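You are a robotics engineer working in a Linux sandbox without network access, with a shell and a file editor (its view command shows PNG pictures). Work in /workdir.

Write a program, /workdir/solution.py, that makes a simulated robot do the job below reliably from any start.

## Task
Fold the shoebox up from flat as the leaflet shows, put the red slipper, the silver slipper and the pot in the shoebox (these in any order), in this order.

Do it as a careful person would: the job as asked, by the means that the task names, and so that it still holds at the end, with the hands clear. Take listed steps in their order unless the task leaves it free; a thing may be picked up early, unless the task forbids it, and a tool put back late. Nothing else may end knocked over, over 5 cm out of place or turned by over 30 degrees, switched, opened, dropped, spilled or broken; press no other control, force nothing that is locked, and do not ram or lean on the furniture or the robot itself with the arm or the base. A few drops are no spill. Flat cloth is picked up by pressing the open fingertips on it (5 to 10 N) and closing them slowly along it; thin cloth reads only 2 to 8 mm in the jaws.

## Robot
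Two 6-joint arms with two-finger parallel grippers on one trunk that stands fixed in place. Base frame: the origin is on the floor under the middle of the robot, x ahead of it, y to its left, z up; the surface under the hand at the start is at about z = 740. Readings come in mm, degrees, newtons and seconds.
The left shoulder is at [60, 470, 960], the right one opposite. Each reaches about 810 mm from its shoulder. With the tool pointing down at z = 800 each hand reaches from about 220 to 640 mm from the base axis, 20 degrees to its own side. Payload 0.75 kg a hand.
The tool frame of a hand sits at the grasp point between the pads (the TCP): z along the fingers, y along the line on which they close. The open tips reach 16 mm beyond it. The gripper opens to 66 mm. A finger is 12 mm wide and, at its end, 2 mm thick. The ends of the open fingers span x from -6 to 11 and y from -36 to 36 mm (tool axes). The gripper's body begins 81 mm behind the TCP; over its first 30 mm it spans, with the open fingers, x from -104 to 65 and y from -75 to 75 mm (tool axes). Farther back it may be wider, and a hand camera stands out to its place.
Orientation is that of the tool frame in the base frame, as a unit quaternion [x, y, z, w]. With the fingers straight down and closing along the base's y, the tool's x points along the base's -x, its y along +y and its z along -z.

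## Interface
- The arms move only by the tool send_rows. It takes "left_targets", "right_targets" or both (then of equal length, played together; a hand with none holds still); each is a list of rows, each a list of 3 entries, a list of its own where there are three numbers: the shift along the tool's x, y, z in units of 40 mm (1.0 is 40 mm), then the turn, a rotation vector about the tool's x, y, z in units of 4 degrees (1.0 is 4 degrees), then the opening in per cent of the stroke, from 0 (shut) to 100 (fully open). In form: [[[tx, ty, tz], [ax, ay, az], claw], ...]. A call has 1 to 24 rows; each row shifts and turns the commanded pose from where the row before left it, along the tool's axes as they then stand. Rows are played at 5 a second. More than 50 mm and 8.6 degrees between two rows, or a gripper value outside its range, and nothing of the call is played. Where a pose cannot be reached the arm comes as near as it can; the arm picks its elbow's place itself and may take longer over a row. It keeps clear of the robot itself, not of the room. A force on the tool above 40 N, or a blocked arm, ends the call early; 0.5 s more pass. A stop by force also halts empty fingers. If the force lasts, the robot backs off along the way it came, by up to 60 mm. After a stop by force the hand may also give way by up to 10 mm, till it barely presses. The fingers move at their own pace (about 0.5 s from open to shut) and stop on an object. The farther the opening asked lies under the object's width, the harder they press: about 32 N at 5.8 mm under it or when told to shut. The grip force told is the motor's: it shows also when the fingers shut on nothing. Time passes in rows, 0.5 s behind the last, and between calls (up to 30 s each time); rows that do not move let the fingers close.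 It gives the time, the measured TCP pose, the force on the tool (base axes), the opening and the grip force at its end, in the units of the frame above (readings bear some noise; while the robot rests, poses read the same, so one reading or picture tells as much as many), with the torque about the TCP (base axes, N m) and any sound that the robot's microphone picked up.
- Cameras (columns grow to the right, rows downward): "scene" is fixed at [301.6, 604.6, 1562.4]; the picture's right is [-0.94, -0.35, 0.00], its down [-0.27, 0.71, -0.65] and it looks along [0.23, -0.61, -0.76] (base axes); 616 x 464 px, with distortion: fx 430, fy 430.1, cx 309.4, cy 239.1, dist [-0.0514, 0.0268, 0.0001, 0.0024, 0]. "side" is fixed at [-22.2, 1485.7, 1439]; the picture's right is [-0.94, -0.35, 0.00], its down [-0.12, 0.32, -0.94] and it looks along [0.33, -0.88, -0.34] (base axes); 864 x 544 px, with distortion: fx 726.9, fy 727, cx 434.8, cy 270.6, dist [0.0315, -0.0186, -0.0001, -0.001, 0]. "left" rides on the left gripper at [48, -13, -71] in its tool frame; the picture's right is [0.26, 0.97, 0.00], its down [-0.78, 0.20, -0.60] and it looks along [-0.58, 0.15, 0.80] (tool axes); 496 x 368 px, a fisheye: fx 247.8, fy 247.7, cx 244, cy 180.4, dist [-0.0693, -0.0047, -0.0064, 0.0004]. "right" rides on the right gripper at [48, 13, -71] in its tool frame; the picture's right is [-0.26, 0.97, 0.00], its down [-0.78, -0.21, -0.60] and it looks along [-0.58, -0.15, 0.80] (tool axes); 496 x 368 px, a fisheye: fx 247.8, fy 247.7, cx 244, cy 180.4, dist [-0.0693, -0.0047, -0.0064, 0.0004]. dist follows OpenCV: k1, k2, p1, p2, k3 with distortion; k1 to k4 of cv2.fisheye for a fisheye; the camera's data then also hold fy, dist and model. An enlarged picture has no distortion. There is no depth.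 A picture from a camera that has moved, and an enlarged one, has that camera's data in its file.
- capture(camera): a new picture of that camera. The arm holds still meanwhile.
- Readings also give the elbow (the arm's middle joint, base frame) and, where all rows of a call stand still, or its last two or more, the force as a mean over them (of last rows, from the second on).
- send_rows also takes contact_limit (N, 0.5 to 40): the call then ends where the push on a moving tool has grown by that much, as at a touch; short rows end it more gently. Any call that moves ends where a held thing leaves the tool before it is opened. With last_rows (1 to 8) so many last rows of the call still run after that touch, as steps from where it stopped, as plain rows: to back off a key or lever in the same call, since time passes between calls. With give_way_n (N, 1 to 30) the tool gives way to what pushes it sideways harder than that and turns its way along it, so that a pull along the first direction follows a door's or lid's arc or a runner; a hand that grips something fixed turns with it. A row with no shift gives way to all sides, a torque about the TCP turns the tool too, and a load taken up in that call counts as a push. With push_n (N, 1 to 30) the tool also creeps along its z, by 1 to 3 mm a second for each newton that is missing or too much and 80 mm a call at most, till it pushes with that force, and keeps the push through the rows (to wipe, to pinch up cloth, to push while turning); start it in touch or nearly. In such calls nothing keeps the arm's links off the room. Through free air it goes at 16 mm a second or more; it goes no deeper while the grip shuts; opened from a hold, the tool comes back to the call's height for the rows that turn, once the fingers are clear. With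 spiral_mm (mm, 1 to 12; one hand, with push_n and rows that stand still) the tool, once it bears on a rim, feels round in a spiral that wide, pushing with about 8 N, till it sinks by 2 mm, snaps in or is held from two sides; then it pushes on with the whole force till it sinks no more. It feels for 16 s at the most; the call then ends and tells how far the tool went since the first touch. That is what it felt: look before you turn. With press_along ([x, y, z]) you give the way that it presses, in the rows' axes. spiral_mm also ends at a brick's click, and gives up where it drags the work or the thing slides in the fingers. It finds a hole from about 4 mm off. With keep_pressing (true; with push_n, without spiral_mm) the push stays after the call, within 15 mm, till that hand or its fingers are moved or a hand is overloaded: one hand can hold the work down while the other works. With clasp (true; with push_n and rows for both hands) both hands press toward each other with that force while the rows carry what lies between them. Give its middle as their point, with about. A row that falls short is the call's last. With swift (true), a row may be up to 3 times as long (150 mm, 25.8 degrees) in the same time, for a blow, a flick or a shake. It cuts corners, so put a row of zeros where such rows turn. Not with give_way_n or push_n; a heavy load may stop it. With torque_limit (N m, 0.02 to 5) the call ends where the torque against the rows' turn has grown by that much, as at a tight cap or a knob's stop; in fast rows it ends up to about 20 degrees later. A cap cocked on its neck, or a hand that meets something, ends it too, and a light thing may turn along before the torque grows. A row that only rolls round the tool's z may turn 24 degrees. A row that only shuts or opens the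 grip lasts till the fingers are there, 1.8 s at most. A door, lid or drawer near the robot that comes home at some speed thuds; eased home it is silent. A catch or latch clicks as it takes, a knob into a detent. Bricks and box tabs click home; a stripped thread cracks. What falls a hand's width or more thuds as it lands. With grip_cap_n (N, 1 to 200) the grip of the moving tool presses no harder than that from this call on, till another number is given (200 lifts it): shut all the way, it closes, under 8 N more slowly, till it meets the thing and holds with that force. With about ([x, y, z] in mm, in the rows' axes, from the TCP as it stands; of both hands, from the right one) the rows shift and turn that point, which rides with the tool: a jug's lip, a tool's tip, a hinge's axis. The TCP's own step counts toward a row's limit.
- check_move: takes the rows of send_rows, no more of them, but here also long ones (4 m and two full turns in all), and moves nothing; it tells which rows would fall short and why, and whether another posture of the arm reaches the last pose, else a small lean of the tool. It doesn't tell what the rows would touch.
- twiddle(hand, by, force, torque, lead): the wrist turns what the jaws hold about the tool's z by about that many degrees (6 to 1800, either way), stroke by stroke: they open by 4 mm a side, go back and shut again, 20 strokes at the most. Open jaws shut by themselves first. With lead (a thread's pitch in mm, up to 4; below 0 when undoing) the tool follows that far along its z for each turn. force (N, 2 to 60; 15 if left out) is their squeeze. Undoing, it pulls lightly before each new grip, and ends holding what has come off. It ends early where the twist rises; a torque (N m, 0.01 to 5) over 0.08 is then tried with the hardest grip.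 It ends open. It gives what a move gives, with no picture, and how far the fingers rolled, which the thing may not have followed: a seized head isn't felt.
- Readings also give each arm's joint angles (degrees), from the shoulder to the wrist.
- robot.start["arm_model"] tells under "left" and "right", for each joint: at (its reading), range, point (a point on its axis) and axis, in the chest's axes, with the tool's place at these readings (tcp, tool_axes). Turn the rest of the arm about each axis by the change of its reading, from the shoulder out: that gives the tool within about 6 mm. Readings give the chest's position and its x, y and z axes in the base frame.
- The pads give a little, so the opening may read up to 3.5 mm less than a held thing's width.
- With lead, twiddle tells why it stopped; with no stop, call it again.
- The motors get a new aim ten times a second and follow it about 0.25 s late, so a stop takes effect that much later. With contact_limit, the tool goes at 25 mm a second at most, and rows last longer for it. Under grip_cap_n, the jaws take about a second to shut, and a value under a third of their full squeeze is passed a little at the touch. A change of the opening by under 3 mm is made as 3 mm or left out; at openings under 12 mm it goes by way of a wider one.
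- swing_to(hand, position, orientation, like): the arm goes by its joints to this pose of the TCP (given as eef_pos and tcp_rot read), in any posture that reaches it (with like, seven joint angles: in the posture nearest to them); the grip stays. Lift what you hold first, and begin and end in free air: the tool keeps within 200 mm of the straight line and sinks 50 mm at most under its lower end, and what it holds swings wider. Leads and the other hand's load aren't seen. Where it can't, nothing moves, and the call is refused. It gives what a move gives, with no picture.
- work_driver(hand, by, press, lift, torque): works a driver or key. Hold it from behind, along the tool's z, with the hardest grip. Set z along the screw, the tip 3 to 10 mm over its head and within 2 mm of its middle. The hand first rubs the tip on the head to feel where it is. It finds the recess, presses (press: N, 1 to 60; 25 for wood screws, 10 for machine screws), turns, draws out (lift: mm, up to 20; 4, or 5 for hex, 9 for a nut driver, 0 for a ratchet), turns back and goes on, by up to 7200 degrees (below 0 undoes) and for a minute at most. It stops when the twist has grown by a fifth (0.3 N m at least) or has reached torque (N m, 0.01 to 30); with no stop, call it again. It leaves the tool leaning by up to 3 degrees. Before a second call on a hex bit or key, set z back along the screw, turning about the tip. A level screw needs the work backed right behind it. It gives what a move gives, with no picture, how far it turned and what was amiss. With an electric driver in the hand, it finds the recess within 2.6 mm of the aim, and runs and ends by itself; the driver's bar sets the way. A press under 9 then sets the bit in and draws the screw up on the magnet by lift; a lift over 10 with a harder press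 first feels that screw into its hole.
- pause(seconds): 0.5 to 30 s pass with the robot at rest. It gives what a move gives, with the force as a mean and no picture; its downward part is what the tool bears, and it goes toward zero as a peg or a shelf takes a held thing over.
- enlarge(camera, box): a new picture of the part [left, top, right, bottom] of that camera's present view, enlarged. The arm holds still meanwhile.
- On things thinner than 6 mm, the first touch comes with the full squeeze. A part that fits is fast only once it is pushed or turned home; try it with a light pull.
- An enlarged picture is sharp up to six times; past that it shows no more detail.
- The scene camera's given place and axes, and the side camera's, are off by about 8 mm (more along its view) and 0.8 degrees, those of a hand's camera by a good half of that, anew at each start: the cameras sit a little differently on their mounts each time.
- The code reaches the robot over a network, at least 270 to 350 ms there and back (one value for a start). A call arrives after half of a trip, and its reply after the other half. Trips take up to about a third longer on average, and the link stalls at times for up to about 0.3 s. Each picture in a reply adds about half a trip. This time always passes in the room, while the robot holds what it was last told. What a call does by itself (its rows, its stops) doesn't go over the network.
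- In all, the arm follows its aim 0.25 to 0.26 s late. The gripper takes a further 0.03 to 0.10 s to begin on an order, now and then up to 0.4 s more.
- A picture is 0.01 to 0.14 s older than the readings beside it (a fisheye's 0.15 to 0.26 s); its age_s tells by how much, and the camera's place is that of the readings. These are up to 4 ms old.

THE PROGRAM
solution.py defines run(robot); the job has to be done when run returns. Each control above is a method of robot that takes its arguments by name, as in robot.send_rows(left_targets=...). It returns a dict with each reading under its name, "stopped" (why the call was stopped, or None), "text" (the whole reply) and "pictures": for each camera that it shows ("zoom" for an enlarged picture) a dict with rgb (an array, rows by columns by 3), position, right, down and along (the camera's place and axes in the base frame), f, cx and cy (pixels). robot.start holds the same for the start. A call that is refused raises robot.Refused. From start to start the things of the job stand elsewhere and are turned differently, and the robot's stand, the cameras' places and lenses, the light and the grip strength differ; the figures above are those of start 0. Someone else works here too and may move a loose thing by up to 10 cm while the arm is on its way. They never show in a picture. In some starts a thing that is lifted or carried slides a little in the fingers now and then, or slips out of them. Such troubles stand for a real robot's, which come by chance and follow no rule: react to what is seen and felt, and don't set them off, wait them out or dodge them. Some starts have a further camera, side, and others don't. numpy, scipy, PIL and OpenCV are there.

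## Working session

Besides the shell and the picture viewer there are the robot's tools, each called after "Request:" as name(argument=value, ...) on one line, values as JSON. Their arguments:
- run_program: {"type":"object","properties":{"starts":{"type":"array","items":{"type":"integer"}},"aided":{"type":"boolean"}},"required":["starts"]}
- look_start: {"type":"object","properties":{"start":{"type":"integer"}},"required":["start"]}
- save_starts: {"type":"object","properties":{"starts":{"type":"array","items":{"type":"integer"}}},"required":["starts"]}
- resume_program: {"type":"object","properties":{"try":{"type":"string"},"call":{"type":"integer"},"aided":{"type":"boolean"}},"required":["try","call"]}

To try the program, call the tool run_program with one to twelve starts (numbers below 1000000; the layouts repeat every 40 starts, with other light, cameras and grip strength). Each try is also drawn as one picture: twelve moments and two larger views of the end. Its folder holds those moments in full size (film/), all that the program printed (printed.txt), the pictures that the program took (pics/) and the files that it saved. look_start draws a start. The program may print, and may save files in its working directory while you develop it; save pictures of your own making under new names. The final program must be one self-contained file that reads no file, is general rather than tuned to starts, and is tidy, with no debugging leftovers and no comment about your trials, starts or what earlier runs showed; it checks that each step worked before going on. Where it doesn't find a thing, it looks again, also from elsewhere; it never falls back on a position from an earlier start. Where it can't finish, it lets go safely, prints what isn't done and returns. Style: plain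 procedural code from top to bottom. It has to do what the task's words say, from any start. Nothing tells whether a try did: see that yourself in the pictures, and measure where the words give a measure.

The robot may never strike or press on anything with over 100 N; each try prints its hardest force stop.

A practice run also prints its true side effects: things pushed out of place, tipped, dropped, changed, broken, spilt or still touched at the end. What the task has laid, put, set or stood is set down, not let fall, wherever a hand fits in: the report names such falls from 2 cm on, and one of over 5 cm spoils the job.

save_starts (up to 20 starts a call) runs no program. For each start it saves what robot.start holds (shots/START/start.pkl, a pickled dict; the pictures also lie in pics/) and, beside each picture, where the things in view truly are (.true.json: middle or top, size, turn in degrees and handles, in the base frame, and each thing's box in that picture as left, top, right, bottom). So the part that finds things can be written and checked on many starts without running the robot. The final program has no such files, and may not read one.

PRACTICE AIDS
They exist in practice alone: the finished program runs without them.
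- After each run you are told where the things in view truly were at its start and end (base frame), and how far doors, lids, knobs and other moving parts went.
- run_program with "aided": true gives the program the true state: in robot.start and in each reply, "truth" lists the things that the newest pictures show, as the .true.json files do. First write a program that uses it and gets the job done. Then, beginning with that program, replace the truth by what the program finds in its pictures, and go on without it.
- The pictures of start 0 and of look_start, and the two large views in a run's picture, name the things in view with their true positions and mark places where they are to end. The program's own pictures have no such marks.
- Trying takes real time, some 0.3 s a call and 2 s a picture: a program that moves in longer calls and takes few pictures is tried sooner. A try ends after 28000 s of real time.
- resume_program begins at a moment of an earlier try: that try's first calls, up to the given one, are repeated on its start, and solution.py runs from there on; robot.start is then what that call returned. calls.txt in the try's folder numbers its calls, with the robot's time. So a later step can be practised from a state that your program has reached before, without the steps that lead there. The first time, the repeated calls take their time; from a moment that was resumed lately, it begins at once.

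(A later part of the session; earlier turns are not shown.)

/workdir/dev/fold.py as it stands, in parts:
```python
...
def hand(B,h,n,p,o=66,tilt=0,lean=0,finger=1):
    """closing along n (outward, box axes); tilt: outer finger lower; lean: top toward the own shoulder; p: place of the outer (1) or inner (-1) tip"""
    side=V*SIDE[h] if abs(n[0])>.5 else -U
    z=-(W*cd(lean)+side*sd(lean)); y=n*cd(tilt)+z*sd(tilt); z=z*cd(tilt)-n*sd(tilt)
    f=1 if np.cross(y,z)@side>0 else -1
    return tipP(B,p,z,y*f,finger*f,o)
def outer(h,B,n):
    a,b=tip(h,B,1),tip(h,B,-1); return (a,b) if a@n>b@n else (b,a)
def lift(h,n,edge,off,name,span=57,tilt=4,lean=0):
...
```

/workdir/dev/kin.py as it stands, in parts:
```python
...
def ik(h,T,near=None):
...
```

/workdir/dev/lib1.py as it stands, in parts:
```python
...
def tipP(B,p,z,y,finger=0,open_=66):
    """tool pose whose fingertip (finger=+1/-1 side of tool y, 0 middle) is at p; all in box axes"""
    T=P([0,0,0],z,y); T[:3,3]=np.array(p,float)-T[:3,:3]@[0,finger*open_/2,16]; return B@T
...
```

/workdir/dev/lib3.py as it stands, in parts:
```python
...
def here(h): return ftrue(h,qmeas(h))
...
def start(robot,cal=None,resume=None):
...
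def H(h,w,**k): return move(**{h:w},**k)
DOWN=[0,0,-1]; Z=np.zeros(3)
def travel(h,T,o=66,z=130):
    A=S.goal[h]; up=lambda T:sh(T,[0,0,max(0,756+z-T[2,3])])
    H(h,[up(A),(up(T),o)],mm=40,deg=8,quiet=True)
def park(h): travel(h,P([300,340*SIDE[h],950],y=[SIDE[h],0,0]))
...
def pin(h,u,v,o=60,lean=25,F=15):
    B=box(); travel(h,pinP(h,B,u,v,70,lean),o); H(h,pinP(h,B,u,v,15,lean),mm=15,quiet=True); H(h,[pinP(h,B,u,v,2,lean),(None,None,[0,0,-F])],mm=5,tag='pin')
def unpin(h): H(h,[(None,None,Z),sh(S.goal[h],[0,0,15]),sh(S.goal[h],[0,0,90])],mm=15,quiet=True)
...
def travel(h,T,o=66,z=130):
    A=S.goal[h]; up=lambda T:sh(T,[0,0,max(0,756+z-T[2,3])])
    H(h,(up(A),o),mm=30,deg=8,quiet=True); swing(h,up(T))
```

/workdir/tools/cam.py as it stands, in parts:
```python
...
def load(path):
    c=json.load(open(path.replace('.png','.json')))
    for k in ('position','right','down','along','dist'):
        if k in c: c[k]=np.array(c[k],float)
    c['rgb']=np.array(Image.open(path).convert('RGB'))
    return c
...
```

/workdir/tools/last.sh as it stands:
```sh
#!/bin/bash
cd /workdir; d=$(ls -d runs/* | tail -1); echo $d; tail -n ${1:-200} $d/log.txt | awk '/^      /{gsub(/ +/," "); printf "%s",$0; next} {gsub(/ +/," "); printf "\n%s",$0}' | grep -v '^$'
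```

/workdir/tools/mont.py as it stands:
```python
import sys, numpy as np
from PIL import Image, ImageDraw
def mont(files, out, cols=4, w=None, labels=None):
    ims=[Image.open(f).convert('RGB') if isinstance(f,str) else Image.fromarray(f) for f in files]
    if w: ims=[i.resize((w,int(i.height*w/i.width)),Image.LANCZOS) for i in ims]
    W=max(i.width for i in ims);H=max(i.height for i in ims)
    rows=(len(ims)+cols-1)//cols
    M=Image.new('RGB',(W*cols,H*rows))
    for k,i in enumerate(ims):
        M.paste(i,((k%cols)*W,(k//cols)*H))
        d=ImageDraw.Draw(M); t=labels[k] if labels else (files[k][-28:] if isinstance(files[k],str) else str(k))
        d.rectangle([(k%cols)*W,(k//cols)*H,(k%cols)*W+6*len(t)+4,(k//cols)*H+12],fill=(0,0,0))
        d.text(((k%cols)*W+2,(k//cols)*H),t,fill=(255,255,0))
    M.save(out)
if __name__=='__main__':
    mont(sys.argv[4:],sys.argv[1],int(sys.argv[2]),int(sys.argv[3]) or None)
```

Request:
resume_program(try="028_start39", call=140, aided=true)

```text
start 39: the program ran to its end; ended at 416 s after 21 calls; force stops 2, the hardest at 41 N; side effects: shoebox is still touched; picture: runs/029_start39/film.png
truly, at the start (base frame, mm): shoebox middle [411.0, -17.0, 741.0], turned -91.0 degrees; red slipper middle [403.0, 336.0, 758.0], turned -56.0 degrees; shoebox inside top [415.0, -17.0, 742.0], turned -91.0 degrees; silver slipper middle [327.0, -298.0, 758.0], turned 14.0 degrees; pot middle [534.0, -286.0, 759.0], turned -86.0 degrees; shoebox left front ear middle [311.0, 123.0, 741.0], turned to 0.0 degrees (shut 90.0, open 0.0); shoebox right front ear middle [305.0, -152.0, 741.0], turned to 0.0 degrees (shut 90.0, open 0.0); shoebox right outer wall middle [408.0, -152.0, 741.0], turned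 to 0.0 degrees (shut 90.0, open 0.0); shoebox right wall top middle [407.0, -182.0, 741.0], turned to 0.0 degrees (shut 90.0, open 0.0); shoebox front wall middle [307.0, -15.0, 741.0], turned to 0.0 degrees (shut 90.0, open 0.0); shoebox right inner wall middle [407.0, -213.0, 741.0], turned to 0.0 degrees (shut 90.0, open 0.0); shoebox left outer wall middle [414.0, 117.0, 741.0], turned to 0.0 degrees (shut 90.0, open 0.0); shoebox left wall top middle [415.0, 148.0, 741.0], turned to 0.0 degrees (shut 90.0, open 0.0); shoebox left inner wall middle [416.0, 178.0, 741.0], turned to 0.0 degrees (shut 90.0, open 0.0); shoebox right back ear middle [511.0, -157.0, 741.0], turned to 0.0 degrees (shut 90.0, open 0.0); shoebox left back ear middle [517.0, 118.0, 741.0], turned to 0.0 degrees (shut 90.0, open 0.0)
truly, at the end (base frame, mm): shoebox middle [399.0, 38.0, 741.0], turned -91.0 degrees; red slipper middle [403.0, 336.0, 758.0], turned -56.0 degrees; shoebox inside top [403.0, 38.0, 742.0], turned -91.0 degrees; silver slipper middle [327.0, -298.0, 758.0], turned 14.0 degrees; pot middle [534.0, -286.0, 759.0], turned -86.0 degrees; shoebox right outer wall middle [397.0, -96.0, 741.0], turned to 0.3 degrees (shut 90.0, open 0.0); shoebox back wall middle [482.0, 37.0, 769.0], turned to 76.5 degrees (shut 90.0, open 0.0); shoebox right back ear middle [480.0, -101.0, 767.0], turned to -0.9 degrees (shut 90.0, open 0.0); shoebox right wall top middle [396.0, -127.0, 741.0], turned to 0.2 degrees (shut 90.0, open 0.0); shoebox left inner wall middle [402.0, 175.0, 819.0], turned to 36.7 degrees (shut 90.0, open 0.0); shoebox front wall middle [318.0, 40.0, 769.0], turned to 78.5 degrees (shut 90.0, open 0.0); shoebox right front ear middle [312.0, -98.0,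 767.0], turned to -5.3 degrees (shut 90.0, open 0.0); shoebox right inner wall middle [396.0, -158.0, 742.0], turned to -0.0 degrees (shut 90.0, open 0.0); shoebox left wall top middle [402.0, 178.0, 790.0], turned to 7.6 degrees (shut 90.0, open 0.0); shoebox left back ear middle [451.0, 146.0, 775.0], turned to 81.8 degrees (shut 90.0, open 0.0); shoebox left front ear middle [353.0, 148.0, 774.0], turned to 80.2 degrees (shut 90.0, open 0.0)
truly, parts that move: shoebox left front ear turns from 90 (shut) to 0 (open) degrees: 0 at the start, -5.4 to 144.8 on the way, 80.2 at the end; shoebox right front ear turns from 90 (shut) to 0 (open) degrees: 0 at the start, -5.4 to 0 on the way, -5.3 at the end; shoebox right outer wall turns from 90 (shut) to 0 (open) degrees: 0 at the start, 0 to 1 on the way, 0.3 at the end; shoebox right wall top turns from 90 (shut) to 0 (open) degrees: 0 at the start, 0 to 0.4 on the way, 0.2 at the end; shoebox front wall turns from 90 (shut) to 0 (open) degrees: 0 at the start, 0 to 89.3 on the way, 78.5 at the end; shoebox right inner wall turns from 90 (shut) to 0 (open) degrees: 0 at the start, 0 to 0 on the way, -0 at the end; shoebox left outer wall turns from 90 (shut) to 0 (open) degrees: 0 at the start, 0 to 96.6 on the way, 54.4 at the end; shoebox left wall top turns from 90 (shut) to 0 (open) degrees: 0 at the start, -0.3 to 21.5 on the way, 7.6 at the end
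```

```bash
cd /workdir; tools/last.sh 60
```

```text
runs/029_start39
#141 stand L[1 2 0] F[-6 7 2] o16 [396, 47] -91/0 BW=76 LFE=80 LBE=82 RFE=-5 RBE=-1 LOW=7 LWT=14 LIW=64 
#142 pinch L[1 2 0] F[ 7 -3 0] o1 [397, 47] -91/0 BW=76 LFE=79 LBE=82 RFE=-5 RBE=-1 LOW=7 LWT=14 LIW=69 
#143 carry30 L[ 0 -0 -1] F[ 0 1 -8] o1 [396, 47] -91/0 BW=76 LFE=79 LBE=82 RFE=-5 RBE=-1 LOW=35 LWT=8 LIW=46 
#144 carry60 L[ 1 2 -2] F[-8 7 -2] o1 [396, 47, 742] -91/1 BW=76 LFE=82 LBE=82 RFE=-5 RBE=-1 LOW=58 LWT=4 LIW=27 ROW=1 
#145 carry88 L[ 0 2 -3] F[-7 8 -2] o1 [396, 47, 742] -90/0 BW=75 LFE=88 LBE=88 RFE=-5 RBE=-1 LOW=84 LIW=7 ROW=1 
#146 free L[-0 0 1] F[-0 0 -4] o30 [396, 47] -90/0 BW=75 LFE=80 LBE=82 RFE=-5 RBE=-1 LOW=40 LWT=4 LIW=28 ROW=1 
#147 cap scene box[396, 47, 741] -90/0 FW=78 BW=75 LFE=80 LBE=82 RBE=-1 LOW=40 LWT=4 LIW=28 ROW=1
#148 pre L[-2 2 -0] F[-2 0 2] o60 [396, 47] -90/0 FW=78 BW=75 LFE=80 LBE=82 RBE=-1 LOW=40 LWT=4 LIW=28 ROW=1 
#149 roll(135, 70) L[-1 1 -1] F[-6 4 4] o60 [396, 47] -90/0 FW=77 BW=75 LFE=81 LBE=82 RBE=-1 LOW=59 LWT=6 LIW=35 ROW=1 
#150 roll(97, 70) L[-0 1 0] F[-6 5 4] o60 [396, 47] -90/0 FW=77 BW=74 LFE=91 LBE=93 RBE=-1 LOW=91 LWT=7 LIW=37 ROW=1 
#151 roll(75, 72) L[1 1 2] F[-3 2 -2] o57 [396, 47] -90/0 FW=77 BW=74 LFE=114 LBE=110 RBE=-1 LOW=96 LWT=10 LIW=48 ROW=1 
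#152 roll(60, 68) L[2 1 1] F[-7 7 6] o54 [396, 47] -90/0 FW=77 BW=74 LFE=115 LBE=111 RBE=-1 LOW=96 LWT=15 LIW=58 ROW=1 
#153 roll(62, 50) L[ 3 -1 15] F[-13 15 21] o50 [396, 47] -90/0 FW=76 BW=75 LFE=117 LBE=114 RBE=-1 LOW=97 LWT=20 LIW=56 ROW=1 
#154 roll(70, 30) L[0 0 0] F[ 5 -2 6] o44 [397, 46] -91/0 FW=76 BW=76 LFE=116 LBE=115 RBE=-1 LOW=96 LWT=16 LIW=64 STOP stopped in row 4 (left hand): the force on the tool passed its limit at 40 N (the readings 
#155 roll(82, 18) L[ 8 -16 43] F[-16 12 34] o32 [398, 41] -91/0 FW=77 BW=77 LFE=115 LBE=115 RBE=-1 LOW=96 LWT=19 LIW=65 
#156 roll(94, 16) L[ 8 -20 44] F[-13 8 31] o30 [398, 41] -91/0 FW=78 BW=78 LFE=115 LBE=115 RBE=-1 LOW=96 LWT=16 LIW=69 
#157 squeeze L[0 0 0] F[-12 7 35] o36 [399, 38] -91/0 FW=79 BW=79 LFE=116 LBE=116 RBE=-1 LOW=96 LWT=22 LIW=65 ROW=0 STOP stopped in row 1 (left hand): the force on the tool passed its limit at 41 N (the readings 
#158 open L[ 0 -2 1] F[-3 4 1] o20 [399, 38] -91/0 FW=79 BW=78 LFE=122 LBE=118 RBE=-1 LOW=96 LWT=17 LIW=67 
#159 up L[ 0 -3 10] F[ 0 1 -4] o20 [399, 38] -91/0 FW=78 BW=76 LFE=80 LBE=82 RBE=-1 LOW=54 LWT=8 LIW=37 
#160 cap scene box[399, 38, 741] -91/0 FW=78 BW=76 LFE=80 LBE=82 RBE=-1 LOW=54 LWT=8 LIW=37
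#161 cap left box[399, 38, 741] -91/0 FW=78 BW=76 LFE=80 LBE=82 RFE=-5 RBE=-1 LWT=8 LIW=37
```

```bash
cd /workdir; cat >> dev/fold.py <<'E'
def crease(h,su,tops=(150,156,162),v=55,F=12):
    s=SIDE[h]; n=U*su; off=V*s*v; B=box()
    def L(t): return (hand(B,h,n,n*(76+44*cd(t)+sd(t))+off+W*(1+44*sd(t)-cd(t)+3),4,0,20),4)
    T=sh(L(75)[0],B[:3,:3]@n*8); travel(h,T,4,z=100); H(h,T,mm=15,quiet=True); t0=75
    for top in tops:
        H(h,[L(x) for x in np.linspace(t0,top,8)],mm=10,tag=f'arc{top}'); H(h,(None,None,[0,0,-F]),tag='press')
        H(h,[(None,None,Z)]+[L(x) for x in np.linspace(top,75,6)],mm=12,tag='back')
    H(h,[sh(L(75)[0],B[:3,:3]@n*5),sh(L(75)[0],B[:3,:3]@n*5+[0,0,50])],mm=12,quiet=True)
E
cat > solution.py <<'E'
import sys,time; sys.path.insert(0,'/workdir/dev')
from fold import *
def run(robot):
    start(robot,resume=('/workdir/runs/028_start39',102))
    unpin('right'); park('left'); pin('right',0,-25,lean=30,o=2,F=14)
    crease('left',-1); crease('left',1,(162,))
    cap('scene'); cap('left')
E
```

```text
(no output)
```

Request:
resume_program(try="028_start39", call=102, aided=true)

```text
start 39: the program ran to its end; ended at 331 s after 29 calls; force stops 0; side effects: shoebox is still touched; picture: runs/030_start39/film.png
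truly, at the start (base frame, mm): shoebox middle [411.0, -17.0, 741.0], turned -91.0 degrees; red slipper middle [403.0, 336.0, 758.0], turned -56.0 degrees; shoebox inside top [415.0, -17.0, 742.0], turned -91.0 degrees; silver slipper middle [327.0, -298.0, 758.0], turned 14.0 degrees; pot middle [534.0, -286.0, 759.0], turned -86.0 degrees; shoebox left front ear middle [311.0, 123.0, 741.0], turned to 0.0 degrees (shut 90.0, open 0.0); shoebox right front ear middle [305.0, -152.0, 741.0], turned to 0.0 degrees (shut 90.0, open 0.0); shoebox right outer wall middle [408.0, -152.0, 741.0], turned to 0.0 degrees (shut 90.0, open 0.0); shoebox right wall top middle [407.0, -182.0, 741.0], turned to 0.0 degrees (shut 90.0, open 0.0); shoebox front wall middle [307.0, -15.0, 741.0], turned to 0.0 degrees (shut 90.0, open 0.0); shoebox right inner wall middle [407.0, -213.0, 741.0], turned to 0.0 degrees (shut 90.0, open 0.0); shoebox left outer wall middle [414.0, 117.0, 741.0], turned to 0.0 degrees (shut 90.0, open 0.0); shoebox left wall top middle [415.0, 148.0, 741.0], turned to 0.0 degrees (shut 90.0, open 0.0); shoebox left inner wall middle [416.0, 178.0, 741.0], turned to 0.0 degrees (shut 90.0, open 0.0); shoebox right back ear middle [511.0, -157.0, 741.0], turned to 0.0 degrees (shut 90.0, open 0.0); shoebox left back ear middle [517.0, 118.0, 741.0], turned to 0.0 degrees (shut 90.0, open 0.0)
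truly, at the end (base frame, mm): shoebox middle [395.0, 44.0, 741.0], turned -89.0 degrees; red slipper middle [403.0, 336.0, 758.0], turned -56.0 degrees; shoebox inside top [399.0, 44.0, 742.0], turned -89.0 degrees; silver slipper middle [327.0, -298.0, 758.0], turned 14.0 degrees; pot middle [534.0, -286.0, 759.0], turned -86.0 degrees; shoebox front wall middle [321.0, 43.0, 770.0], turned to 94.4 degrees (shut 90.0, open 0.0); shoebox back wall middle [473.0, 46.0, 769.0], turned to 85.3 degrees (shut 90.0, open 0.0); shoebox right outer wall middle [398.0, -90.0, 741.0], turned to 0.2 degrees (shut 90.0, open 0.0); shoebox left back ear middle [479.0, 183.0, 767.0], turned to -14.3 degrees (shut 90.0, open 0.0); shoebox right wall top middle [398.0, -121.0, 741.0], turned to 0.3 degrees (shut 90.0, open 0.0); shoebox right back ear middle [484.0, -91.0, 767.0], turned to -14.3 degrees (shut 90.0, open 0.0); shoebox right front ear middle [304.0, -89.0, 769.0], turned to -35.7 degrees (shut 90.0, open 0.0); shoebox right inner wall middle [399.0, -151.0, 742.0], turned to -0.0 degrees (shut 90.0, open 0.0); shoebox left outer wall middle [392.0, 179.0, 741.0], turned to 0.2 degrees (shut 90.0, open 0.0); shoebox left wall top middle [391.0, 209.0, 741.0], turned to 0.2 degrees (shut 90.0, open 0.0); shoebox left front ear middle [298.0, 173.0, 769.0], turned to -35.7 degrees (shut 90.0, open 0.0)
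truly, parts that move: shoebox left front ear turns from 90 (shut) to 0 (open) degrees: 0 at the start, -71.7 to 0 on the way, -35.7 at the end; shoebox right front ear turns from 90 (shut) to 0 (open) degrees: 0 at the start, -71.7 to 0 on the way, -35.7 at the end; shoebox right outer wall turns from 90 (shut) to 0 (open) degrees: 0 at the start, 0 to 0.7 on the way, 0.2 at the end; shoebox right wall top turns from 90 (shut) to 0 (open) degrees: 0 at the start, 0 to 0.4 on the way, 0.3 at the end; shoebox front wall turns from 90 (shut) to 0 (open) degrees: 0 at the start, 0 to 162.2 on the way, 94.4 at the end; shoebox right inner wall turns from 90 (shut) to 0 (open) degrees: 0 at the start, 0 to 0 on the way, -0 at the end; shoebox left outer wall turns from 90 (shut) to 0 (open) degrees: 0 at the start, 0 to 0.3 on the way, 0.2 at the end; shoebox left wall top turns from 90 (shut) to 0 (open) degrees: 0 at the start, 0 to 0.4 on the way, 0.2 at the end
```

```bash
cd /workdir; tools/last.sh 60
```

```text
runs/030_start39
#109 pin R[2 0 4] F[-6 -7 18] o2 [392, 45] -88/0 FW=81 BW=76 LFE=-5 LBE=-1 RFE=-5 RBE=-1 
#113 arc150 L[-3 -1 3] F[-11 10 12] o3 [393, 45] -89/0 FW=148 BW=76 LFE=-18 LBE=-1 RFE=-18 RBE=-1 ROW=1 
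#114 press L[-2 -1 -0] F[-3 3 13] o4 [393, 44] -89/0 FW=152 BW=76 LFE=-30 LBE=-1 RFE=-30 RBE=-1 ROW=1 
#115 back L[ 1 -2 1] F[ 6 -6 -4] o4 [394, 45] -89/0 FW=92 BW=76 LFE=-13 RFE=-13 RBE=-1 ROW=1 
#116 arc156 L[-4 -2 4] F[-14 13 15] o3 [394, 44] -89/0 FW=151 BW=76 LFE=-27 LBE=-1 RFE=-27 RBE=-1 ROW=1 
#117 press L[-3 -2 -0] F[-10 6 12] o4 [394, 44] -89/0 FW=157 BW=76 LFE=-51 LBE=-1 RFE=-51 RBE=-1 ROW=1 
#118 back L[ 2 -1 0] F[ 6 -6 -4] o4 [394, 44] -89/0 FW=92 BW=76 LFE=-26 RFE=-26 RBE=-1 ROW=1 
#119 arc162 L[-4 -2 5] F[-15 14 16] o3 [395, 44] -89/0 FW=155 BW=76 LFE=-43 LBE=-1 RFE=-43 RBE=-1 ROW=1 
#120 press L[-2 -2 -1] F[-4 4 13] o5 [395, 44] -89/0 FW=162 BW=76 LFE=-72 LBE=-1 RFE=-72 RBE=-1 ROW=1 
#121 back L[ 1 -1 1] F[ 6 -6 -4] o4 [395, 44] -89/0 FW=94 BW=76 LFE=-36 RFE=-36 RBE=-1 ROW=1 
#126 arc162 L[10 0 10] F[ 6 0 10] o4 [395, 44] -89/0 FW=94 BW=144 LFE=-36 LBE=-11 RFE=-36 RBE=-11 
#127 press L[8 1 7] F[ 8 -2 14] o4 [395, 44] -89/0 FW=94 BW=150 LFE=-36 LBE=-25 RFE=-36 RBE=-25 
#128 back L[ 0 1 -1] F[-10 6 1] o4 [395, 44] -89/0 FW=94 BW=89 LBE=-14 RFE=-36 RBE=-14 
#130 cap scene box[395, 44, 741] -89/0 FW=94 BW=85 LFE=-36 LBE=-14 RBE=-14
#131 cap left box[395, 44, 741] -89/0 FW=94 BW=85 LFE=-36 LBE=-14 RFE=-36 RBE=-14
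```

```bash
cd /workdir; python - <<'E'
import pickle,sys
sys.path.insert(0,'dev')
import numpy as np
from kin import *
np.set_printoptions(precision=1,suppress=True)
R=pickle.load(open('/workdir/runs/030_start39/rec.pkl','rb'))
for e in R:
    if e['n'] in (119,125,126,127):
        r=e['r']; print(e['n'],r['text'].split('time:')[0][:300]); 
        for h in ('left','right'): print('  ',h,e['cmd'][h][:3,3],r[h+'_eef_pos'],r[h+'_joint angles'],np.degrees(ik(h,e['cmd'][h])),r[h+'_force'],r[h+'_moment'])
E
python tools/mont.py view/m.png 2 700 runs/030_start39/film/09* runs/030_start39/film/10* runs/030_start39/pics/*scene.png runs/030_start39/pics/*left.png
```

```text
119 
   left [368.6 100.1 781.2] [358.9, 102.0, 780.9] [45.8, 31.1, 0.0, 106.1, 28.0, 26.9, -67.9] [ 45.1  31.7 105.1  28.6  26.2 -67.6] [-15.1, 14.1, 15.9] [-0.41, -0.34, -0.29]
   right [390.1   7.  746.4] [396.4, 11.0, 762.0] [48.5, 48.3, 0.0, 79.5, 39.0, 32.3, -70.1] [ 48.9  49.6  79.7  37.8  32.2 -70.6] [0.4, -2.7, 16.5] [0.38, 0.7, 0.0]
125 
   left [494.6 104.1 809.6] [494.7, 105.1, 807.6] [34.4, 43.2, 0.0, 75.8, 22.2, 46.8, -68.3] [ 34.5  42.9  76.2  22.5  46.4 -68.7] [2.2, -1.4, 5.3] [0.12, 0.17, -0.08]
   right [390.1   7.  746.4] [396.3, 11.3, 762.1] [48.5, 48.3, 0.0, 79.4, 38.8, 32.3, -70.9] [ 48.9  49.6  79.7  37.8  32.2 -70.6] [-0.5, -2.5, 17.8] [-0.05, 0.15, 0.01]
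126 
   left [431.3 101.9 779.6] [440.6, 104.5, 787.7] [38.5, 37.8, 0.0, 91.3, 25.4, 35.1, -69.2] [ 39.3  38.4  92.   25.9  34.7 -69.9] [6.0, 0.4, 9.8] [-0.1, 0.41, -0.08]
   right [390.1   7.  746.4] [396.2, 11.3, 762.1] [48.5, 48.3, 0.0, 79.4, 38.8, 32.3, -71.3] [ 48.9  49.6  79.7  37.8  32.2 -70.6] [-2.2, -2.1, 16.0] [0.17, -0.13, 0.0]
127 
   left [424.3 107.9 766.1] [438.6, 104.8, 784.2] [38.5, 38.1, 0.0, 91.6, 25.9, 34.8, -68.9] [ 39.3  39.5  92.6  25.5  35.1 -69.9] [8.2, -2.0, 14.2] [-0.74, 0.35, 0.02]
   right [390.1   7.  746.4] [396.2, 11.3, 762.1] [48.5, 48.3, 0.0, 79.4, 38.8, 32.3, -71.7] [ 48.9  49.6  79.7  37.8  32.2 -70.6] [-1.4, -3.3, 16.0] [0.6, -0.27, 0.03]
```

View /workdir/view/m.png

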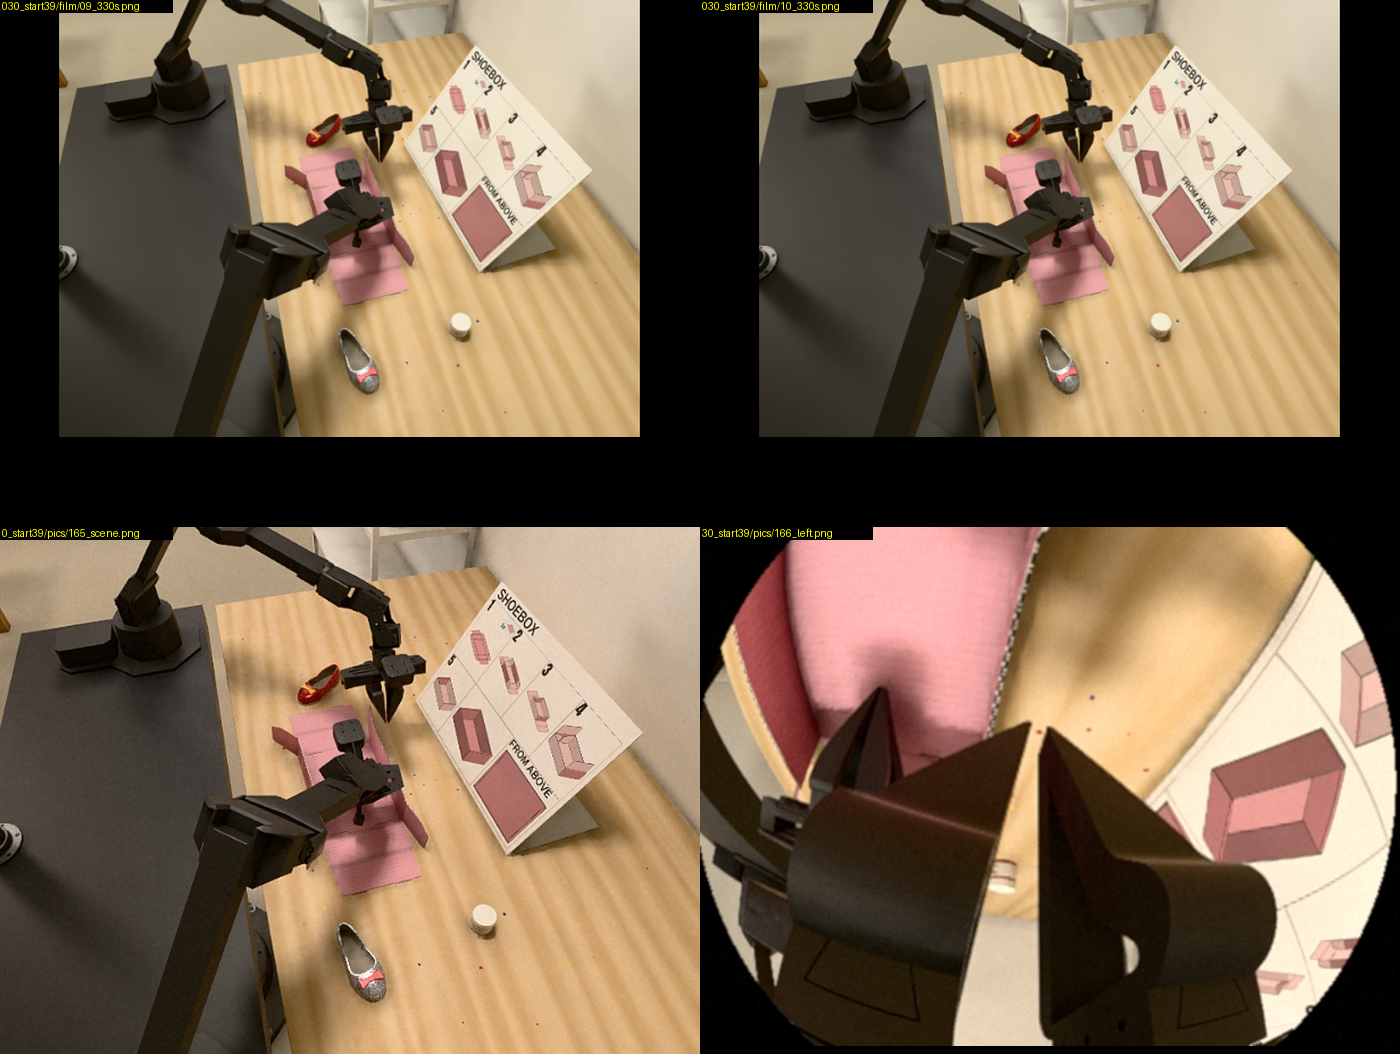

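```bash
cd /workdir; python - <<'E'
import pickle,sys
sys.path.insert(0,'dev')
import numpy as np
from kin import *
np.set_printoptions(precision=1,suppress=True)
R=pickle.load(open('/workdir/runs/028_start39/rec.pkl','rb'))
for e in R:
    if e['n'] in (113,114,115,116,120,121,122):
        r=e['r']; print(e['n'],r['text'].split('time:')[0][:300]); 
        for h in ('left','right'): print('  ',h,e['cmd'][h][:3,3],r[h+'_eef_pos'],r[h+'_joint angles'],np.degrees(ik(h,e['cmd'][h])),r[h+'_force'],r[h+'_moment'])
E
cat tools/geom.py | head -40
```

```text
113 
   left [303.  189.1 795.4] [303.7, 189.7, 794.4] [48.9, 20.6, 0.0, 118.2, 0.5, 37.6, 139.8] [ 49.   20.5 118.2   0.5  37.7 139.2] [3.0, -1.7, 3.8] [0.23, -0.13, 0.24]
   right [411.3 -32.9 746.7] [415.0, -27.7, 761.9] [44.0, 46.0, 0.0, 84.3, 42.0, 32.5, -78.7] [ 44.   47.4  84.5  41.3  32.5 -78.6] [-0.8, -1.6, 17.0] [-0.06, 0.11, 0.1]
114 
   left [362.  146.9 800.5] [359.2, 151.0, 795.8] [46.5, 29.4, 0.0, 101.7, 1.0, 45.3, 56.4] [ 46.6  29.1 101.    1.   45.6  56. ] [-4.3, 5.5, 0.3] [-0.06, -0.31, 0.06]
   right [411.3 -32.9 746.7] [415.1, -27.7, 761.9] [44.0, 46.0, 0.0, 84.4, 42.0, 32.4, -78.7] [ 44.   47.4  84.5  41.3  32.5 -78.6] [-1.3, -2.1, 17.8] [-0.01, 0.13, 0.12]
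115 
   left [335.9  90.2 815.5] [345.2, 104.9, 795.9] [51.6, 32.9, 0.0, 95.0, 1.2, 48.4, -7.1] [ 53.7  30.5  94.9   0.9  48.4 -13.9] [12.9, 0.1, -6.4] [-1.83, 0.6, 1.65]
   right [411.3 -32.9 746.7] [415.3, -27.6, 762.1] [43.9, 46.0, 0.0, 84.4, 42.2, 32.4, -80.7] [ 44.   47.4  84.5  41.3  32.5 -78.6] [-6.9, -10.5, 15.2] [3.39, -0.62, 0.46]
116 
   left [366.  134.4 858.2] [361.3, 139.7, 835.6] [47.2, 26.2, 0.0, 97.8, 1.3, 52.4, 44.9] [47.3 23.5 97.5  1.  52.5 45.1] [0.1, 1.1, -5.6] [-0.2, -0.1, -0.02]
   right [411.3 -32.9 746.7] [415.3, -28.0, 761.9] [44.0, 46.0, 0.0, 84.4, 41.8, 32.4, -78.6] [ 44.   47.4  84.5  41.3  32.5 -78.6] [-2.3, -3.3, 17.9] [-0.07, 0.07, -0.01]
120 
   left [482.1 194.9 800.1] [479.9, 195.8, 796.6] [32.8, 38.9, 0.0, 83.5, 1.1, 53.9, -59.8] [ 32.7  38.7  83.    1.1  54.1 -59.1] [0.0, -1.4, 11.7] [-0.11, 0.15, -0.11]
   right [411.3 -32.9 746.7] [415.5, -27.9, 761.8] [44.0, 46.0, 0.0, 84.3, 41.8, 32.4, -78.5] [ 44.   47.4  84.5  41.3  32.5 -78.6] [-1.0, -1.2, 17.2] [-0.02, 0.16, 0.09]
121 
   left [426.2 151.1 802.4] [422.8, 154.3, 797.3] [40.8, 35.5, 0.0, 89.8, 0.8, 50.9, 28.7] [40.8 35.3 88.9  0.8 51.4 29.1] [-7.0, 6.2, 1.2] [-0.03, -0.19, -0.08]
   right [411.3 -32.9 746.7] [416.3, -27.7, 761.9] [43.9, 46.0, 0.0, 84.3, 41.8, 32.4, -78.4] [ 44.   47.4  84.5  41.3  32.5 -78.6] [-1.0, -2.1, 16.5] [-0.01, 0.09, 0.05]
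122 
   left [454.9  99.5 804.2] [449.9, 100.9, 797.3] [43.2, 45.1, 0.0, 71.2, 0.7, 59.8, 107.4] [ 42.9  44.9  70.1   0.9  60.5 108.4] [-7.0, 5.4, 0.5] [0.07, -0.18, -0.12]
   right [411.3 -32.9 746.7] [416.3, -27.6, 761.9] [43.9, 46.0, 0.0, 84.3, 41.8, 32.3, -78.4] [ 44.   47.4  84.5  41.3  32.5 -78.6] [-1.9, -1.5, 16.3] [-0.03, 0.1, 0.01]
import json, numpy as np, pickle
from collections import defaultdict
acc=defaultdict(list)
for s in range(40):
    T={}
    for c in ['scene','left','right','side']:
        for t in json.load(open(f'/workdir/shots/{s}/pics/000_{c}.true.json'))['things']: T[t['name']]=t
    b=T['shoebox']; c=np.array(b['centre'])
    v=(np.array(T['shoebox left inner wall']['handles'][0])-c) if 'shoebox right inner wall' not in T else (c-np.array(T['shoebox right inner wall']['handles'][0])) if 'shoebox left inner wall' not in T else np.array(T['shoebox left inner wall']['handles'][0])-np.array(T['shoebox right inner wall']['handles'][0]); v[2]=0; v/=np.linalg.norm(v)
    u=np.array([v[1],-v[0],0]); R=np.array([u,v,[0,0,1]])
    for n,t in T.items():
        if n.startswith('shoebox'):
            for k in ('centre','pivot','top'):
                if k in t: acc[n,k].append(R@(np.array(t[k])-c))
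            if 'handles' in t: acc[n,'handle'].append(R@(np.array(t['handles'][0])-c))
            if 'axis' in t: acc[n,'axis'].append(R@np.array(t['axis']))
    st=pickle.load(open(f'/workdir/shots/{s}/start.pkl','rb'))
    if s>15: print(s, 'ang',round(np.degrees(np.arctan2(u[1],u[0])),1), c[:2], st['left_eef_pos'],st['right_eef_pos'],st['pictures']['scene']['position'],st['pictures']['scene']['f'],st['pictures']['scene']['rgb'].shape, st['pictures']['side']['position'])
for k in sorted(acc): print(k,np.mean(acc[k],0).round(2),np.std(acc[k],0).round(1),len(acc[k]))
```

```bash
cd /workdir; cat >> dev/fold.py <<'E'
def ear(h,su,top=160,r=50,z=40):
    s=SIDE[h]; B=box(); a0=now(h[0].upper()+'FB'[su>0]+'E')
    def L(p,out=0,z=z,turn=None):
        R=rz(np.radians(p)*su*s); Q=R if turn is None else rz(np.radians(turn)*su*s)
        return tipP(B,np.array([su*76,s*103.4,z])+R@[su*out,s*r,0],DOWN,Q@[su*s,0,0],0)
    T=L(a0,turn=max(a0,-15)); travel(h,T,50,z=90); H(h,T,mm=15,quiet=True); H(h,(L(max(a0,-15)),0),hold=2,mm=8,grip_cap_n=200,tag='pinch')
    for t0,t1 in ((0,80),(80,top)): H(h,[L(x,1) for x in np.linspace(t0,t1,9)],mm=10,deg=8,tag=f'ear{t1:.0f}')
    H(h,[L(x,1) for x in np.linspace(top,100,7)]+[(L(92),24),(None,24),L(92,1,80)],mm=14,deg=8,tag='back')
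def raise_end(h,top=88):
    s=SIDE[h]; n=V*s; B=box(); o=max(20,S.r[h+'_opening']-2)
    H(h,[(hand(B,h,n,n*d+W*z,o),o) for d,z in ((212,32),(204,42),(194,48))],mm=5,tag='break',grip_cap_n=200)
    H(h,[(hand(B,h,n,n*d+W*z,oo),oo) for d,z,oo in ((182,44,35),(172,40,25),(167,36,14))],mm=8,tag='stand')
    def C(t,o=0): return (hand(B,h,n,n*(106+57*cd(t))+W*(36+57*sd(t)),0),o)
    H(h,C(0),hold=2,tag='pinch')
    for t0,t1 in ((0,45),(45,top)): H(h,[C(x) for x in np.linspace(t0,t1,5)],mm=6,tag=f'carry{t1}')
    H(h,[C(x) for x in np.linspace(top,50,4)]+[(None,30),(None,30),sh(C(50)[0],[0,0,45])],mm=10,tag='free')
def roll(h):
    s=SIDE[h]; n=V*s; B=box()
    def L(a,b):
        d=np.subtract(b,a); o=np.hypot(*d); return (hand(B,h,n,n*a[0]+W*a[1],o,np.degrees(np.arctan2(-d[1],d[0])),finger=-1),o)
    H(h,[L((175,135),(220,95)),L((175,72),(220,32))],mm=20,tag='pre')
    for a,b in (((135,74),(180,30)),((97,74),(142,30)),((75,74),(120,36)),((62,66),(108.5,38)),((64,50),(108.5,32)),((70,34),(108,24)),((82,20),(107.5,18)),((94,16),(107.5,16))):
        r=H(h,L(a,b),mm=6,deg=3,tag=f'roll{a}')
        if r['stopped'] or np.linalg.norm(here(h)[:3,3]-S.goal[h][:3,3])>12: return
    H(h,(None,0),hold=3,tag='squeeze'); H(h,(None,20),hold=2,tag='open'); H(h,sh(S.goal[h],[0,0,100]),mm=12,tag='up')
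E
cat > solution.py <<'E'
import sys,time; sys.path.insert(0,'/workdir/dev')
from fold import *
def run(robot):
    start(robot,resume=('/workdir/runs/030_start39',131))
    park('left')
    for su in (-1,1):
        unpin('right'); pin('right',-su*35,-55,lean=30,o=2,F=14); ear('left',su); park('left')
    unpin('right'); pin('right',0,-44,lean=30,o=2,F=14)
    if lift('left',V,223,U*0,['LOW','LWT','LIW'],span=90):
        raise_end('left'); roll('left')
    cap('scene'); cap('left')
E
```

```text
(no output)
```

Request:
resume_program(try="030_start39", call=131, aided=true)

```text
start 39: the program ran to its end; ended at 497 s after 71 calls; force stops 0; side effects: shoebox is still touched; picture: runs/031_start39/film.png
truly, at the start (base frame, mm): shoebox middle [411.0, -17.0, 741.0], turned -91.0 degrees; red slipper middle [403.0, 336.0, 758.0], turned -56.0 degrees; shoebox inside top [415.0, -17.0, 742.0], turned -91.0 degrees; silver slipper middle [327.0, -298.0, 758.0], turned 14.0 degrees; pot middle [534.0, -286.0, 759.0], turned -86.0 degrees; shoebox left front ear middle [311.0, 123.0, 741.0], turned to 0.0 degrees (shut 90.0, open 0.0); shoebox right front ear middle [305.0, -152.0, 741.0], turned to 0.0 degrees (shut 90.0, open 0.0); shoebox right outer wall middle [408.0, -152.0, 741.0], turned to 0.0 degrees (shut 90.0, open 0.0); shoebox right wall top middle [407.0, -182.0, 741.0], turned to 0.0 degrees (shut 90.0, open 0.0); shoebox front wall middle [307.0, -15.0, 741.0], turned to 0.0 degrees (shut 90.0, open 0.0); shoebox right inner wall middle [407.0, -213.0, 741.0], turned to 0.0 degrees (shut 90.0, open 0.0); shoebox left outer wall middle [414.0, 117.0, 741.0], turned to 0.0 degrees (shut 90.0, open 0.0); shoebox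 left wall top middle [415.0, 148.0, 741.0], turned to 0.0 degrees (shut 90.0, open 0.0); shoebox left inner wall middle [416.0, 178.0, 741.0], turned to 0.0 degrees (shut 90.0, open 0.0); shoebox right back ear middle [511.0, -157.0, 741.0], turned to 0.0 degrees (shut 90.0, open 0.0); shoebox left back ear middle [517.0, 118.0, 741.0], turned to 0.0 degrees (shut 90.0, open 0.0)
truly, at the end (base frame, mm): shoebox middle [399.0, 50.0, 741.0], turned -89.0 degrees; red slipper middle [403.0, 336.0, 758.0], turned -56.0 degrees; shoebox inside top [403.0, 50.0, 742.0], turned -89.0 degrees; silver slipper middle [327.0, -298.0, 758.0], turned 14.0 degrees; pot middle [534.0, -286.0, 759.0], turned -86.0 degrees; shoebox left inner wall middle [398.0, 167.0, 807.0], turned to 33.0 degrees (shut 90.0, open 0.0); shoebox right outer wall middle [401.0, -85.0, 741.0], turned to 0.4 degrees (shut 90.0, open 0.0); shoebox back wall middle [477.0, 51.0, 770.0], turned to 85.7 degrees (shut 90.0, open 0.0); shoebox front wall middle [321.0, 48.0, 770.0], turned to 86.1 degrees (shut 90.0, open 0.0); shoebox left wall top middle [397.0, 190.0, 788.0], turned to 59.0 degrees (shut 90.0, open 0.0); shoebox left back ear middle [442.0, 157.0, 771.0], turned to 84.7 degrees (shut 90.0, open 0.0); shoebox right wall top middle [402.0, -116.0, 741.0], turned to 0.2 degrees (shut 90.0, open 0.0); shoebox left front ear middle [354.0, 155.0, 770.0], turned to 85.1 degrees (shut 90.0, open 0.0); shoebox left outer wall middle [397.0, 173.0, 763.0], turned to 51.2 degrees (shut 90.0, open 0.0); shoebox right back ear middle [488.0, -86.0, 767.0], turned to -14.2 degrees (shut 90.0, open 0.0); shoebox right front ear middle [303.0, -83.0, 767.0], turned to -35.9 degrees (shut 90.0,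 open 0.0)
truly, parts that move: shoebox left front ear turns from 90 (shut) to 0 (open) degrees: 0 at the start, -71.7 to 137.6 on the way, 85.1 at the end; shoebox right front ear turns from 90 (shut) to 0 (open) degrees: 0 at the start, -71.7 to 0 on the way, -35.9 at the end; shoebox right outer wall turns from 90 (shut) to 0 (open) degrees: 0 at the start, 0 to 0.8 on the way, 0.4 at the end; shoebox right wall top turns from 90 (shut) to 0 (open) degrees: 0 at the start, 0 to 0.4 on the way, 0.2 at the end; shoebox front wall turns from 90 (shut) to 0 (open) degrees: 0 at the start, 0 to 162.2 on the way, 86.1 at the end; shoebox right inner wall turns from 90 (shut) to 0 (open) degrees: 0 at the start, 0 to 0 on the way, -0 at the end; shoebox left outer wall turns from 90 (shut) to 0 (open) degrees: 0 at the start, 0 to 90.5 on the way, 51.2 at the end; shoebox left wall top turns from 90 (shut) to 0 (open) degrees: 0 at the start, 0 to 103.7 on the way, 59 at the end
```

```bash
cd /workdir; tools/last.sh 60
```

```text
runs/031_start39
#138 pin R[2 2 4] F[-4 -3 16] o2 [395, 45] -89/0 FW=94 BW=85 LFE=-36 LBE=-14 RFE=-36 RBE=-14 
#142 pinch L[-3 2 -4] F[-6 5 1] o1 [394, 45] -88/0 FW=91 BW=85 LFE=-13 RFE=-36 RBE=-14 ROW=0 
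#143 ear80 L[-1 0 -3] F[-3 4 -1] o1 [395, 45] -88/0 FW=88 BW=85 LFE=79 LBE=-14 RBE=-14 ROW=0 
#144 ear160 L[0 0 0] F[-3 3 -1] o1 [400, 52] -93/0 FW=87 BW=85 LFE=138 RFE=-36 RBE=-14 STOP stopped in row 17 (left hand): the arm was blocked (hand on the other arm); the commanded 
#145 back L[ 3 -3 9] F[-1 1 -6] o24 [396, 46] -89/0 FW=86 BW=85 LFE=78 LBE=-14 RBE=-14 ROW=0 
#152 pin R[2 2 4] F[-4 -7 19] o2 [397, 48] -89/0 FW=86 BW=85 LFE=78 LBE=-14 RFE=-36 RBE=-14 
#156 pinch L[-1 -1 -2] F[-2 1 5] o1 [397, 48] -89/0 FW=86 BW=88 LBE=-15 RFE=-36 RBE=-14 
#157 ear80 L[-1 1 -1] F[-7 5 0] o1 [397, 48] -89/0 FW=86 BW=90 LFE=78 LBE=79 RFE=-36 
#158 ear160 L[-0 3 -1] F[-8 10 2] o1 [397, 49] -89/0 FW=86 BW=89 LFE=78 LBE=159 RFE=-36 RBE=-14 
#159 back L[-0 0 -0] F[-1 1 -5] o24 [397, 49] -89/0 FW=86 BW=86 LFE=78 LBE=84 RFE=-36 
#166 pin R[2 1 4] F[-0 -0 16] o2 [398, 50] -89/0 FW=86 BW=86 LFE=78 LBE=84 RFE=-36 RBE=-14  1.4 z-0.3 o59 A0.0/0.2/-0.1; -0.4 z0.7 o55 A0.3/0.1/-0.1; -0.3 z1.4 o55 A0.7/0.1/-0.1; -0.1 z3.1 o55 A1.4/0.1/-0.1; 0.2 z5.1 o66 A0.6/0.2/-0.1;
# -0.1 z-0.3 o47 A0.5/0.2/-0.0; -0.0 z1.0 o47 A1.0/0.2/-0.0; -5.1 z22.4 o47 A-0.0/11.6/12.6;
#183 break L[2 2 1] F[-4 6 0] o46 [400, 49] -90/0 FW=86 BW=86 LFE=78 LBE=84 RFE=-36 RBE=-14 LOW=2 LWT=41 LIW=16 
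#184 stand L[ 1 2 -1] F[-1 2 4] o14 [400, 49] -90/0 FW=86 BW=86 LFE=78 LBE=84 RFE=-36 RBE=-14 LOW=5 LWT=65 LIW=14 
#185 pinch L[ 1 1 -1] F[ 5 -5 -0] o1 [400, 49] -90/0 FW=86 BW=86 LFE=78 LBE=84 RFE=-36 RBE=-14 LOW=5 LWT=73 LIW=12 
#186 carry45 L[ 0 -2 -2] F[ 1 -1 -10] o1 [399, 49] -89/0 FW=85 BW=85 LFE=84 LBE=84 RFE=-36 RBE=-14 LOW=49 LWT=34 LIW=6 
#187 carry88 L[ 0 3 -4] F[-8 9 -3] o1 [399, 50, 742] -89/1 FW=86 BW=84 LFE=89 LBE=89 RFE=-36 RBE=-14 LOW=84 LWT=9 LIW=-3 ROW=1 
#188 free L[ 2 -0 1] F[-1 1 -5] o30 [399, 50] -89/0 FW=86 BW=84 LFE=83 LBE=84 RFE=-36 RBE=-14 LOW=40 LWT=30 LIW=4 ROW=1 
#189 pre L[1 0 2] F[ 2 -1 2] o60 [399, 50] -89/0 FW=86 BW=84 LFE=83 LBE=84 RFE=-36 RBE=-14 LOW=40 LWT=30 LIW=4 ROW=1 
#190 roll(135, 74) L[1 0 0] F[-7 3 3] o63 [399, 50] -89/0 FW=85 BW=84 LFE=85 LBE=84 RFE=-36 RBE=-14 LOW=56 LWT=38 LIW=5 ROW=1 
#191 roll(97, 74) L[1 1 1] F[-5 4 4] o63 [399, 50] -89/0 FW=85 BW=82 LFE=89 LBE=88 RFE=-36 RBE=-14 LOW=82 LWT=47 LIW=7 ROW=1 
#192 roll(75, 74) L[1 1 2] F[-2 2 -4] o59 [399, 50] -89/0 FW=85 BW=83 LFE=90 LBE=92 RFE=-36 RBE=-14 LOW=90 LWT=52 LIW=8 ROW=1 
#193 roll(62, 66) L[2 0 2] F[-6 5 3] o53 [399, 50] -89/0 FW=85 BW=83 LFE=90 LBE=93 RFE=-36 RBE=-14 LOW=90 LWT=66 LIW=12 ROW=1 
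#194 roll(64, 50) L[ 2 -1 2] F[-6 5 3] o48 [399, 50] -89/0 FW=85 BW=85 LFE=90 LBE=93 RFE=-36 RBE=-14 LOW=90 LWT=84 LIW=14 ROW=1 
#195 roll(70, 34) L[ 2 -0 3] F[-7 7 4] o37 [399, 50] -89/0 FW=86 BW=86 LFE=90 LBE=91 RFE=-36 RBE=-14 LOW=90 LWT=103 LIW=20 ROW=1 
#196 roll(82, 20) L[3 0 3] F[-6 7 5] o24 [399, 50] -89/0 FW=86 BW=86 LFE=90 LBE=90 RFE=-36 RBE=-14 LOW=90 LWT=104 LIW=49 ROW=1 
#197 roll(94, 16) L[ 3 -3 5] F[-5 6 5] o17 [399, 49] -89/0 FW=86 BW=86 LFE=90 LBE=90 RFE=-36 RBE=-14 LOW=90 LWT=103 LIW=58 ROW=1 
#198 squeeze L[ 3 -3 5] F[-6 7 6] o16 [399, 50] -89/0 FW=86 BW=86 LFE=90 LBE=90 RFE=-36 RBE=-14 LOW=90 LWT=102 LIW=60 ROW=1 
#199 open L[ 2 -2 2] F[-5 5 3] o20 [399, 50] -89/0 FW=86 BW=86 LFE=90 LBE=90 RFE=-36 RBE=-14 LOW=89 LWT=100 LIW=62 ROW=1 
#200 up L[ 0 -2 2] F[-2 2 -4] o20 [399, 49] -89/0 FW=86 BW=86 LFE=85 LBE=85 RFE=-36 RBE=-14 LOW=51 LWT=59 LIW=33 
#201 cap scene box[399, 49, 741] -89/0 FW=86 BW=86 LFE=85 LBE=85 RFE=-36 RBE=-14 LOW=51 LWT=59 LIW=33
#202 cap left box[399, 50, 741] -89/0 FW=86 BW=86 LFE=85 LBE=85 RFE=-36 RBE=-14 LOW=51 LWT=59 LIW=33
```

```bash
cd /workdir; cat > solution.py <<'E'
import sys,time; sys.path.insert(0,'/workdir/dev')
from fold import *
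def run(robot):
    start(robot,resume=('/workdir/runs/031_start39',196))
    h='left'; n=V; B=box()
    def L(o,tilt,d,z): return (hand(B,h,n,n*d+W*z,o,tilt),o)
    H(h,L(25,-8,109.5,10),mm=4,deg=3,tag='low')
    for o in (20,16,12,8,4,0):
        r=H(h,L(o,-8,109,10),mm=2,hold=1,tag=f'close{o}'); log('      ',r['left_finger_force'],*outer(h,B,n))
    cap('left')
    H(h,(None,20),hold=2,tag='open'); H(h,sh(S.goal[h],[0,0,100]),mm=12,tag='up')
    cap('scene'); cap('left')
E
```

```text
(no output)
```

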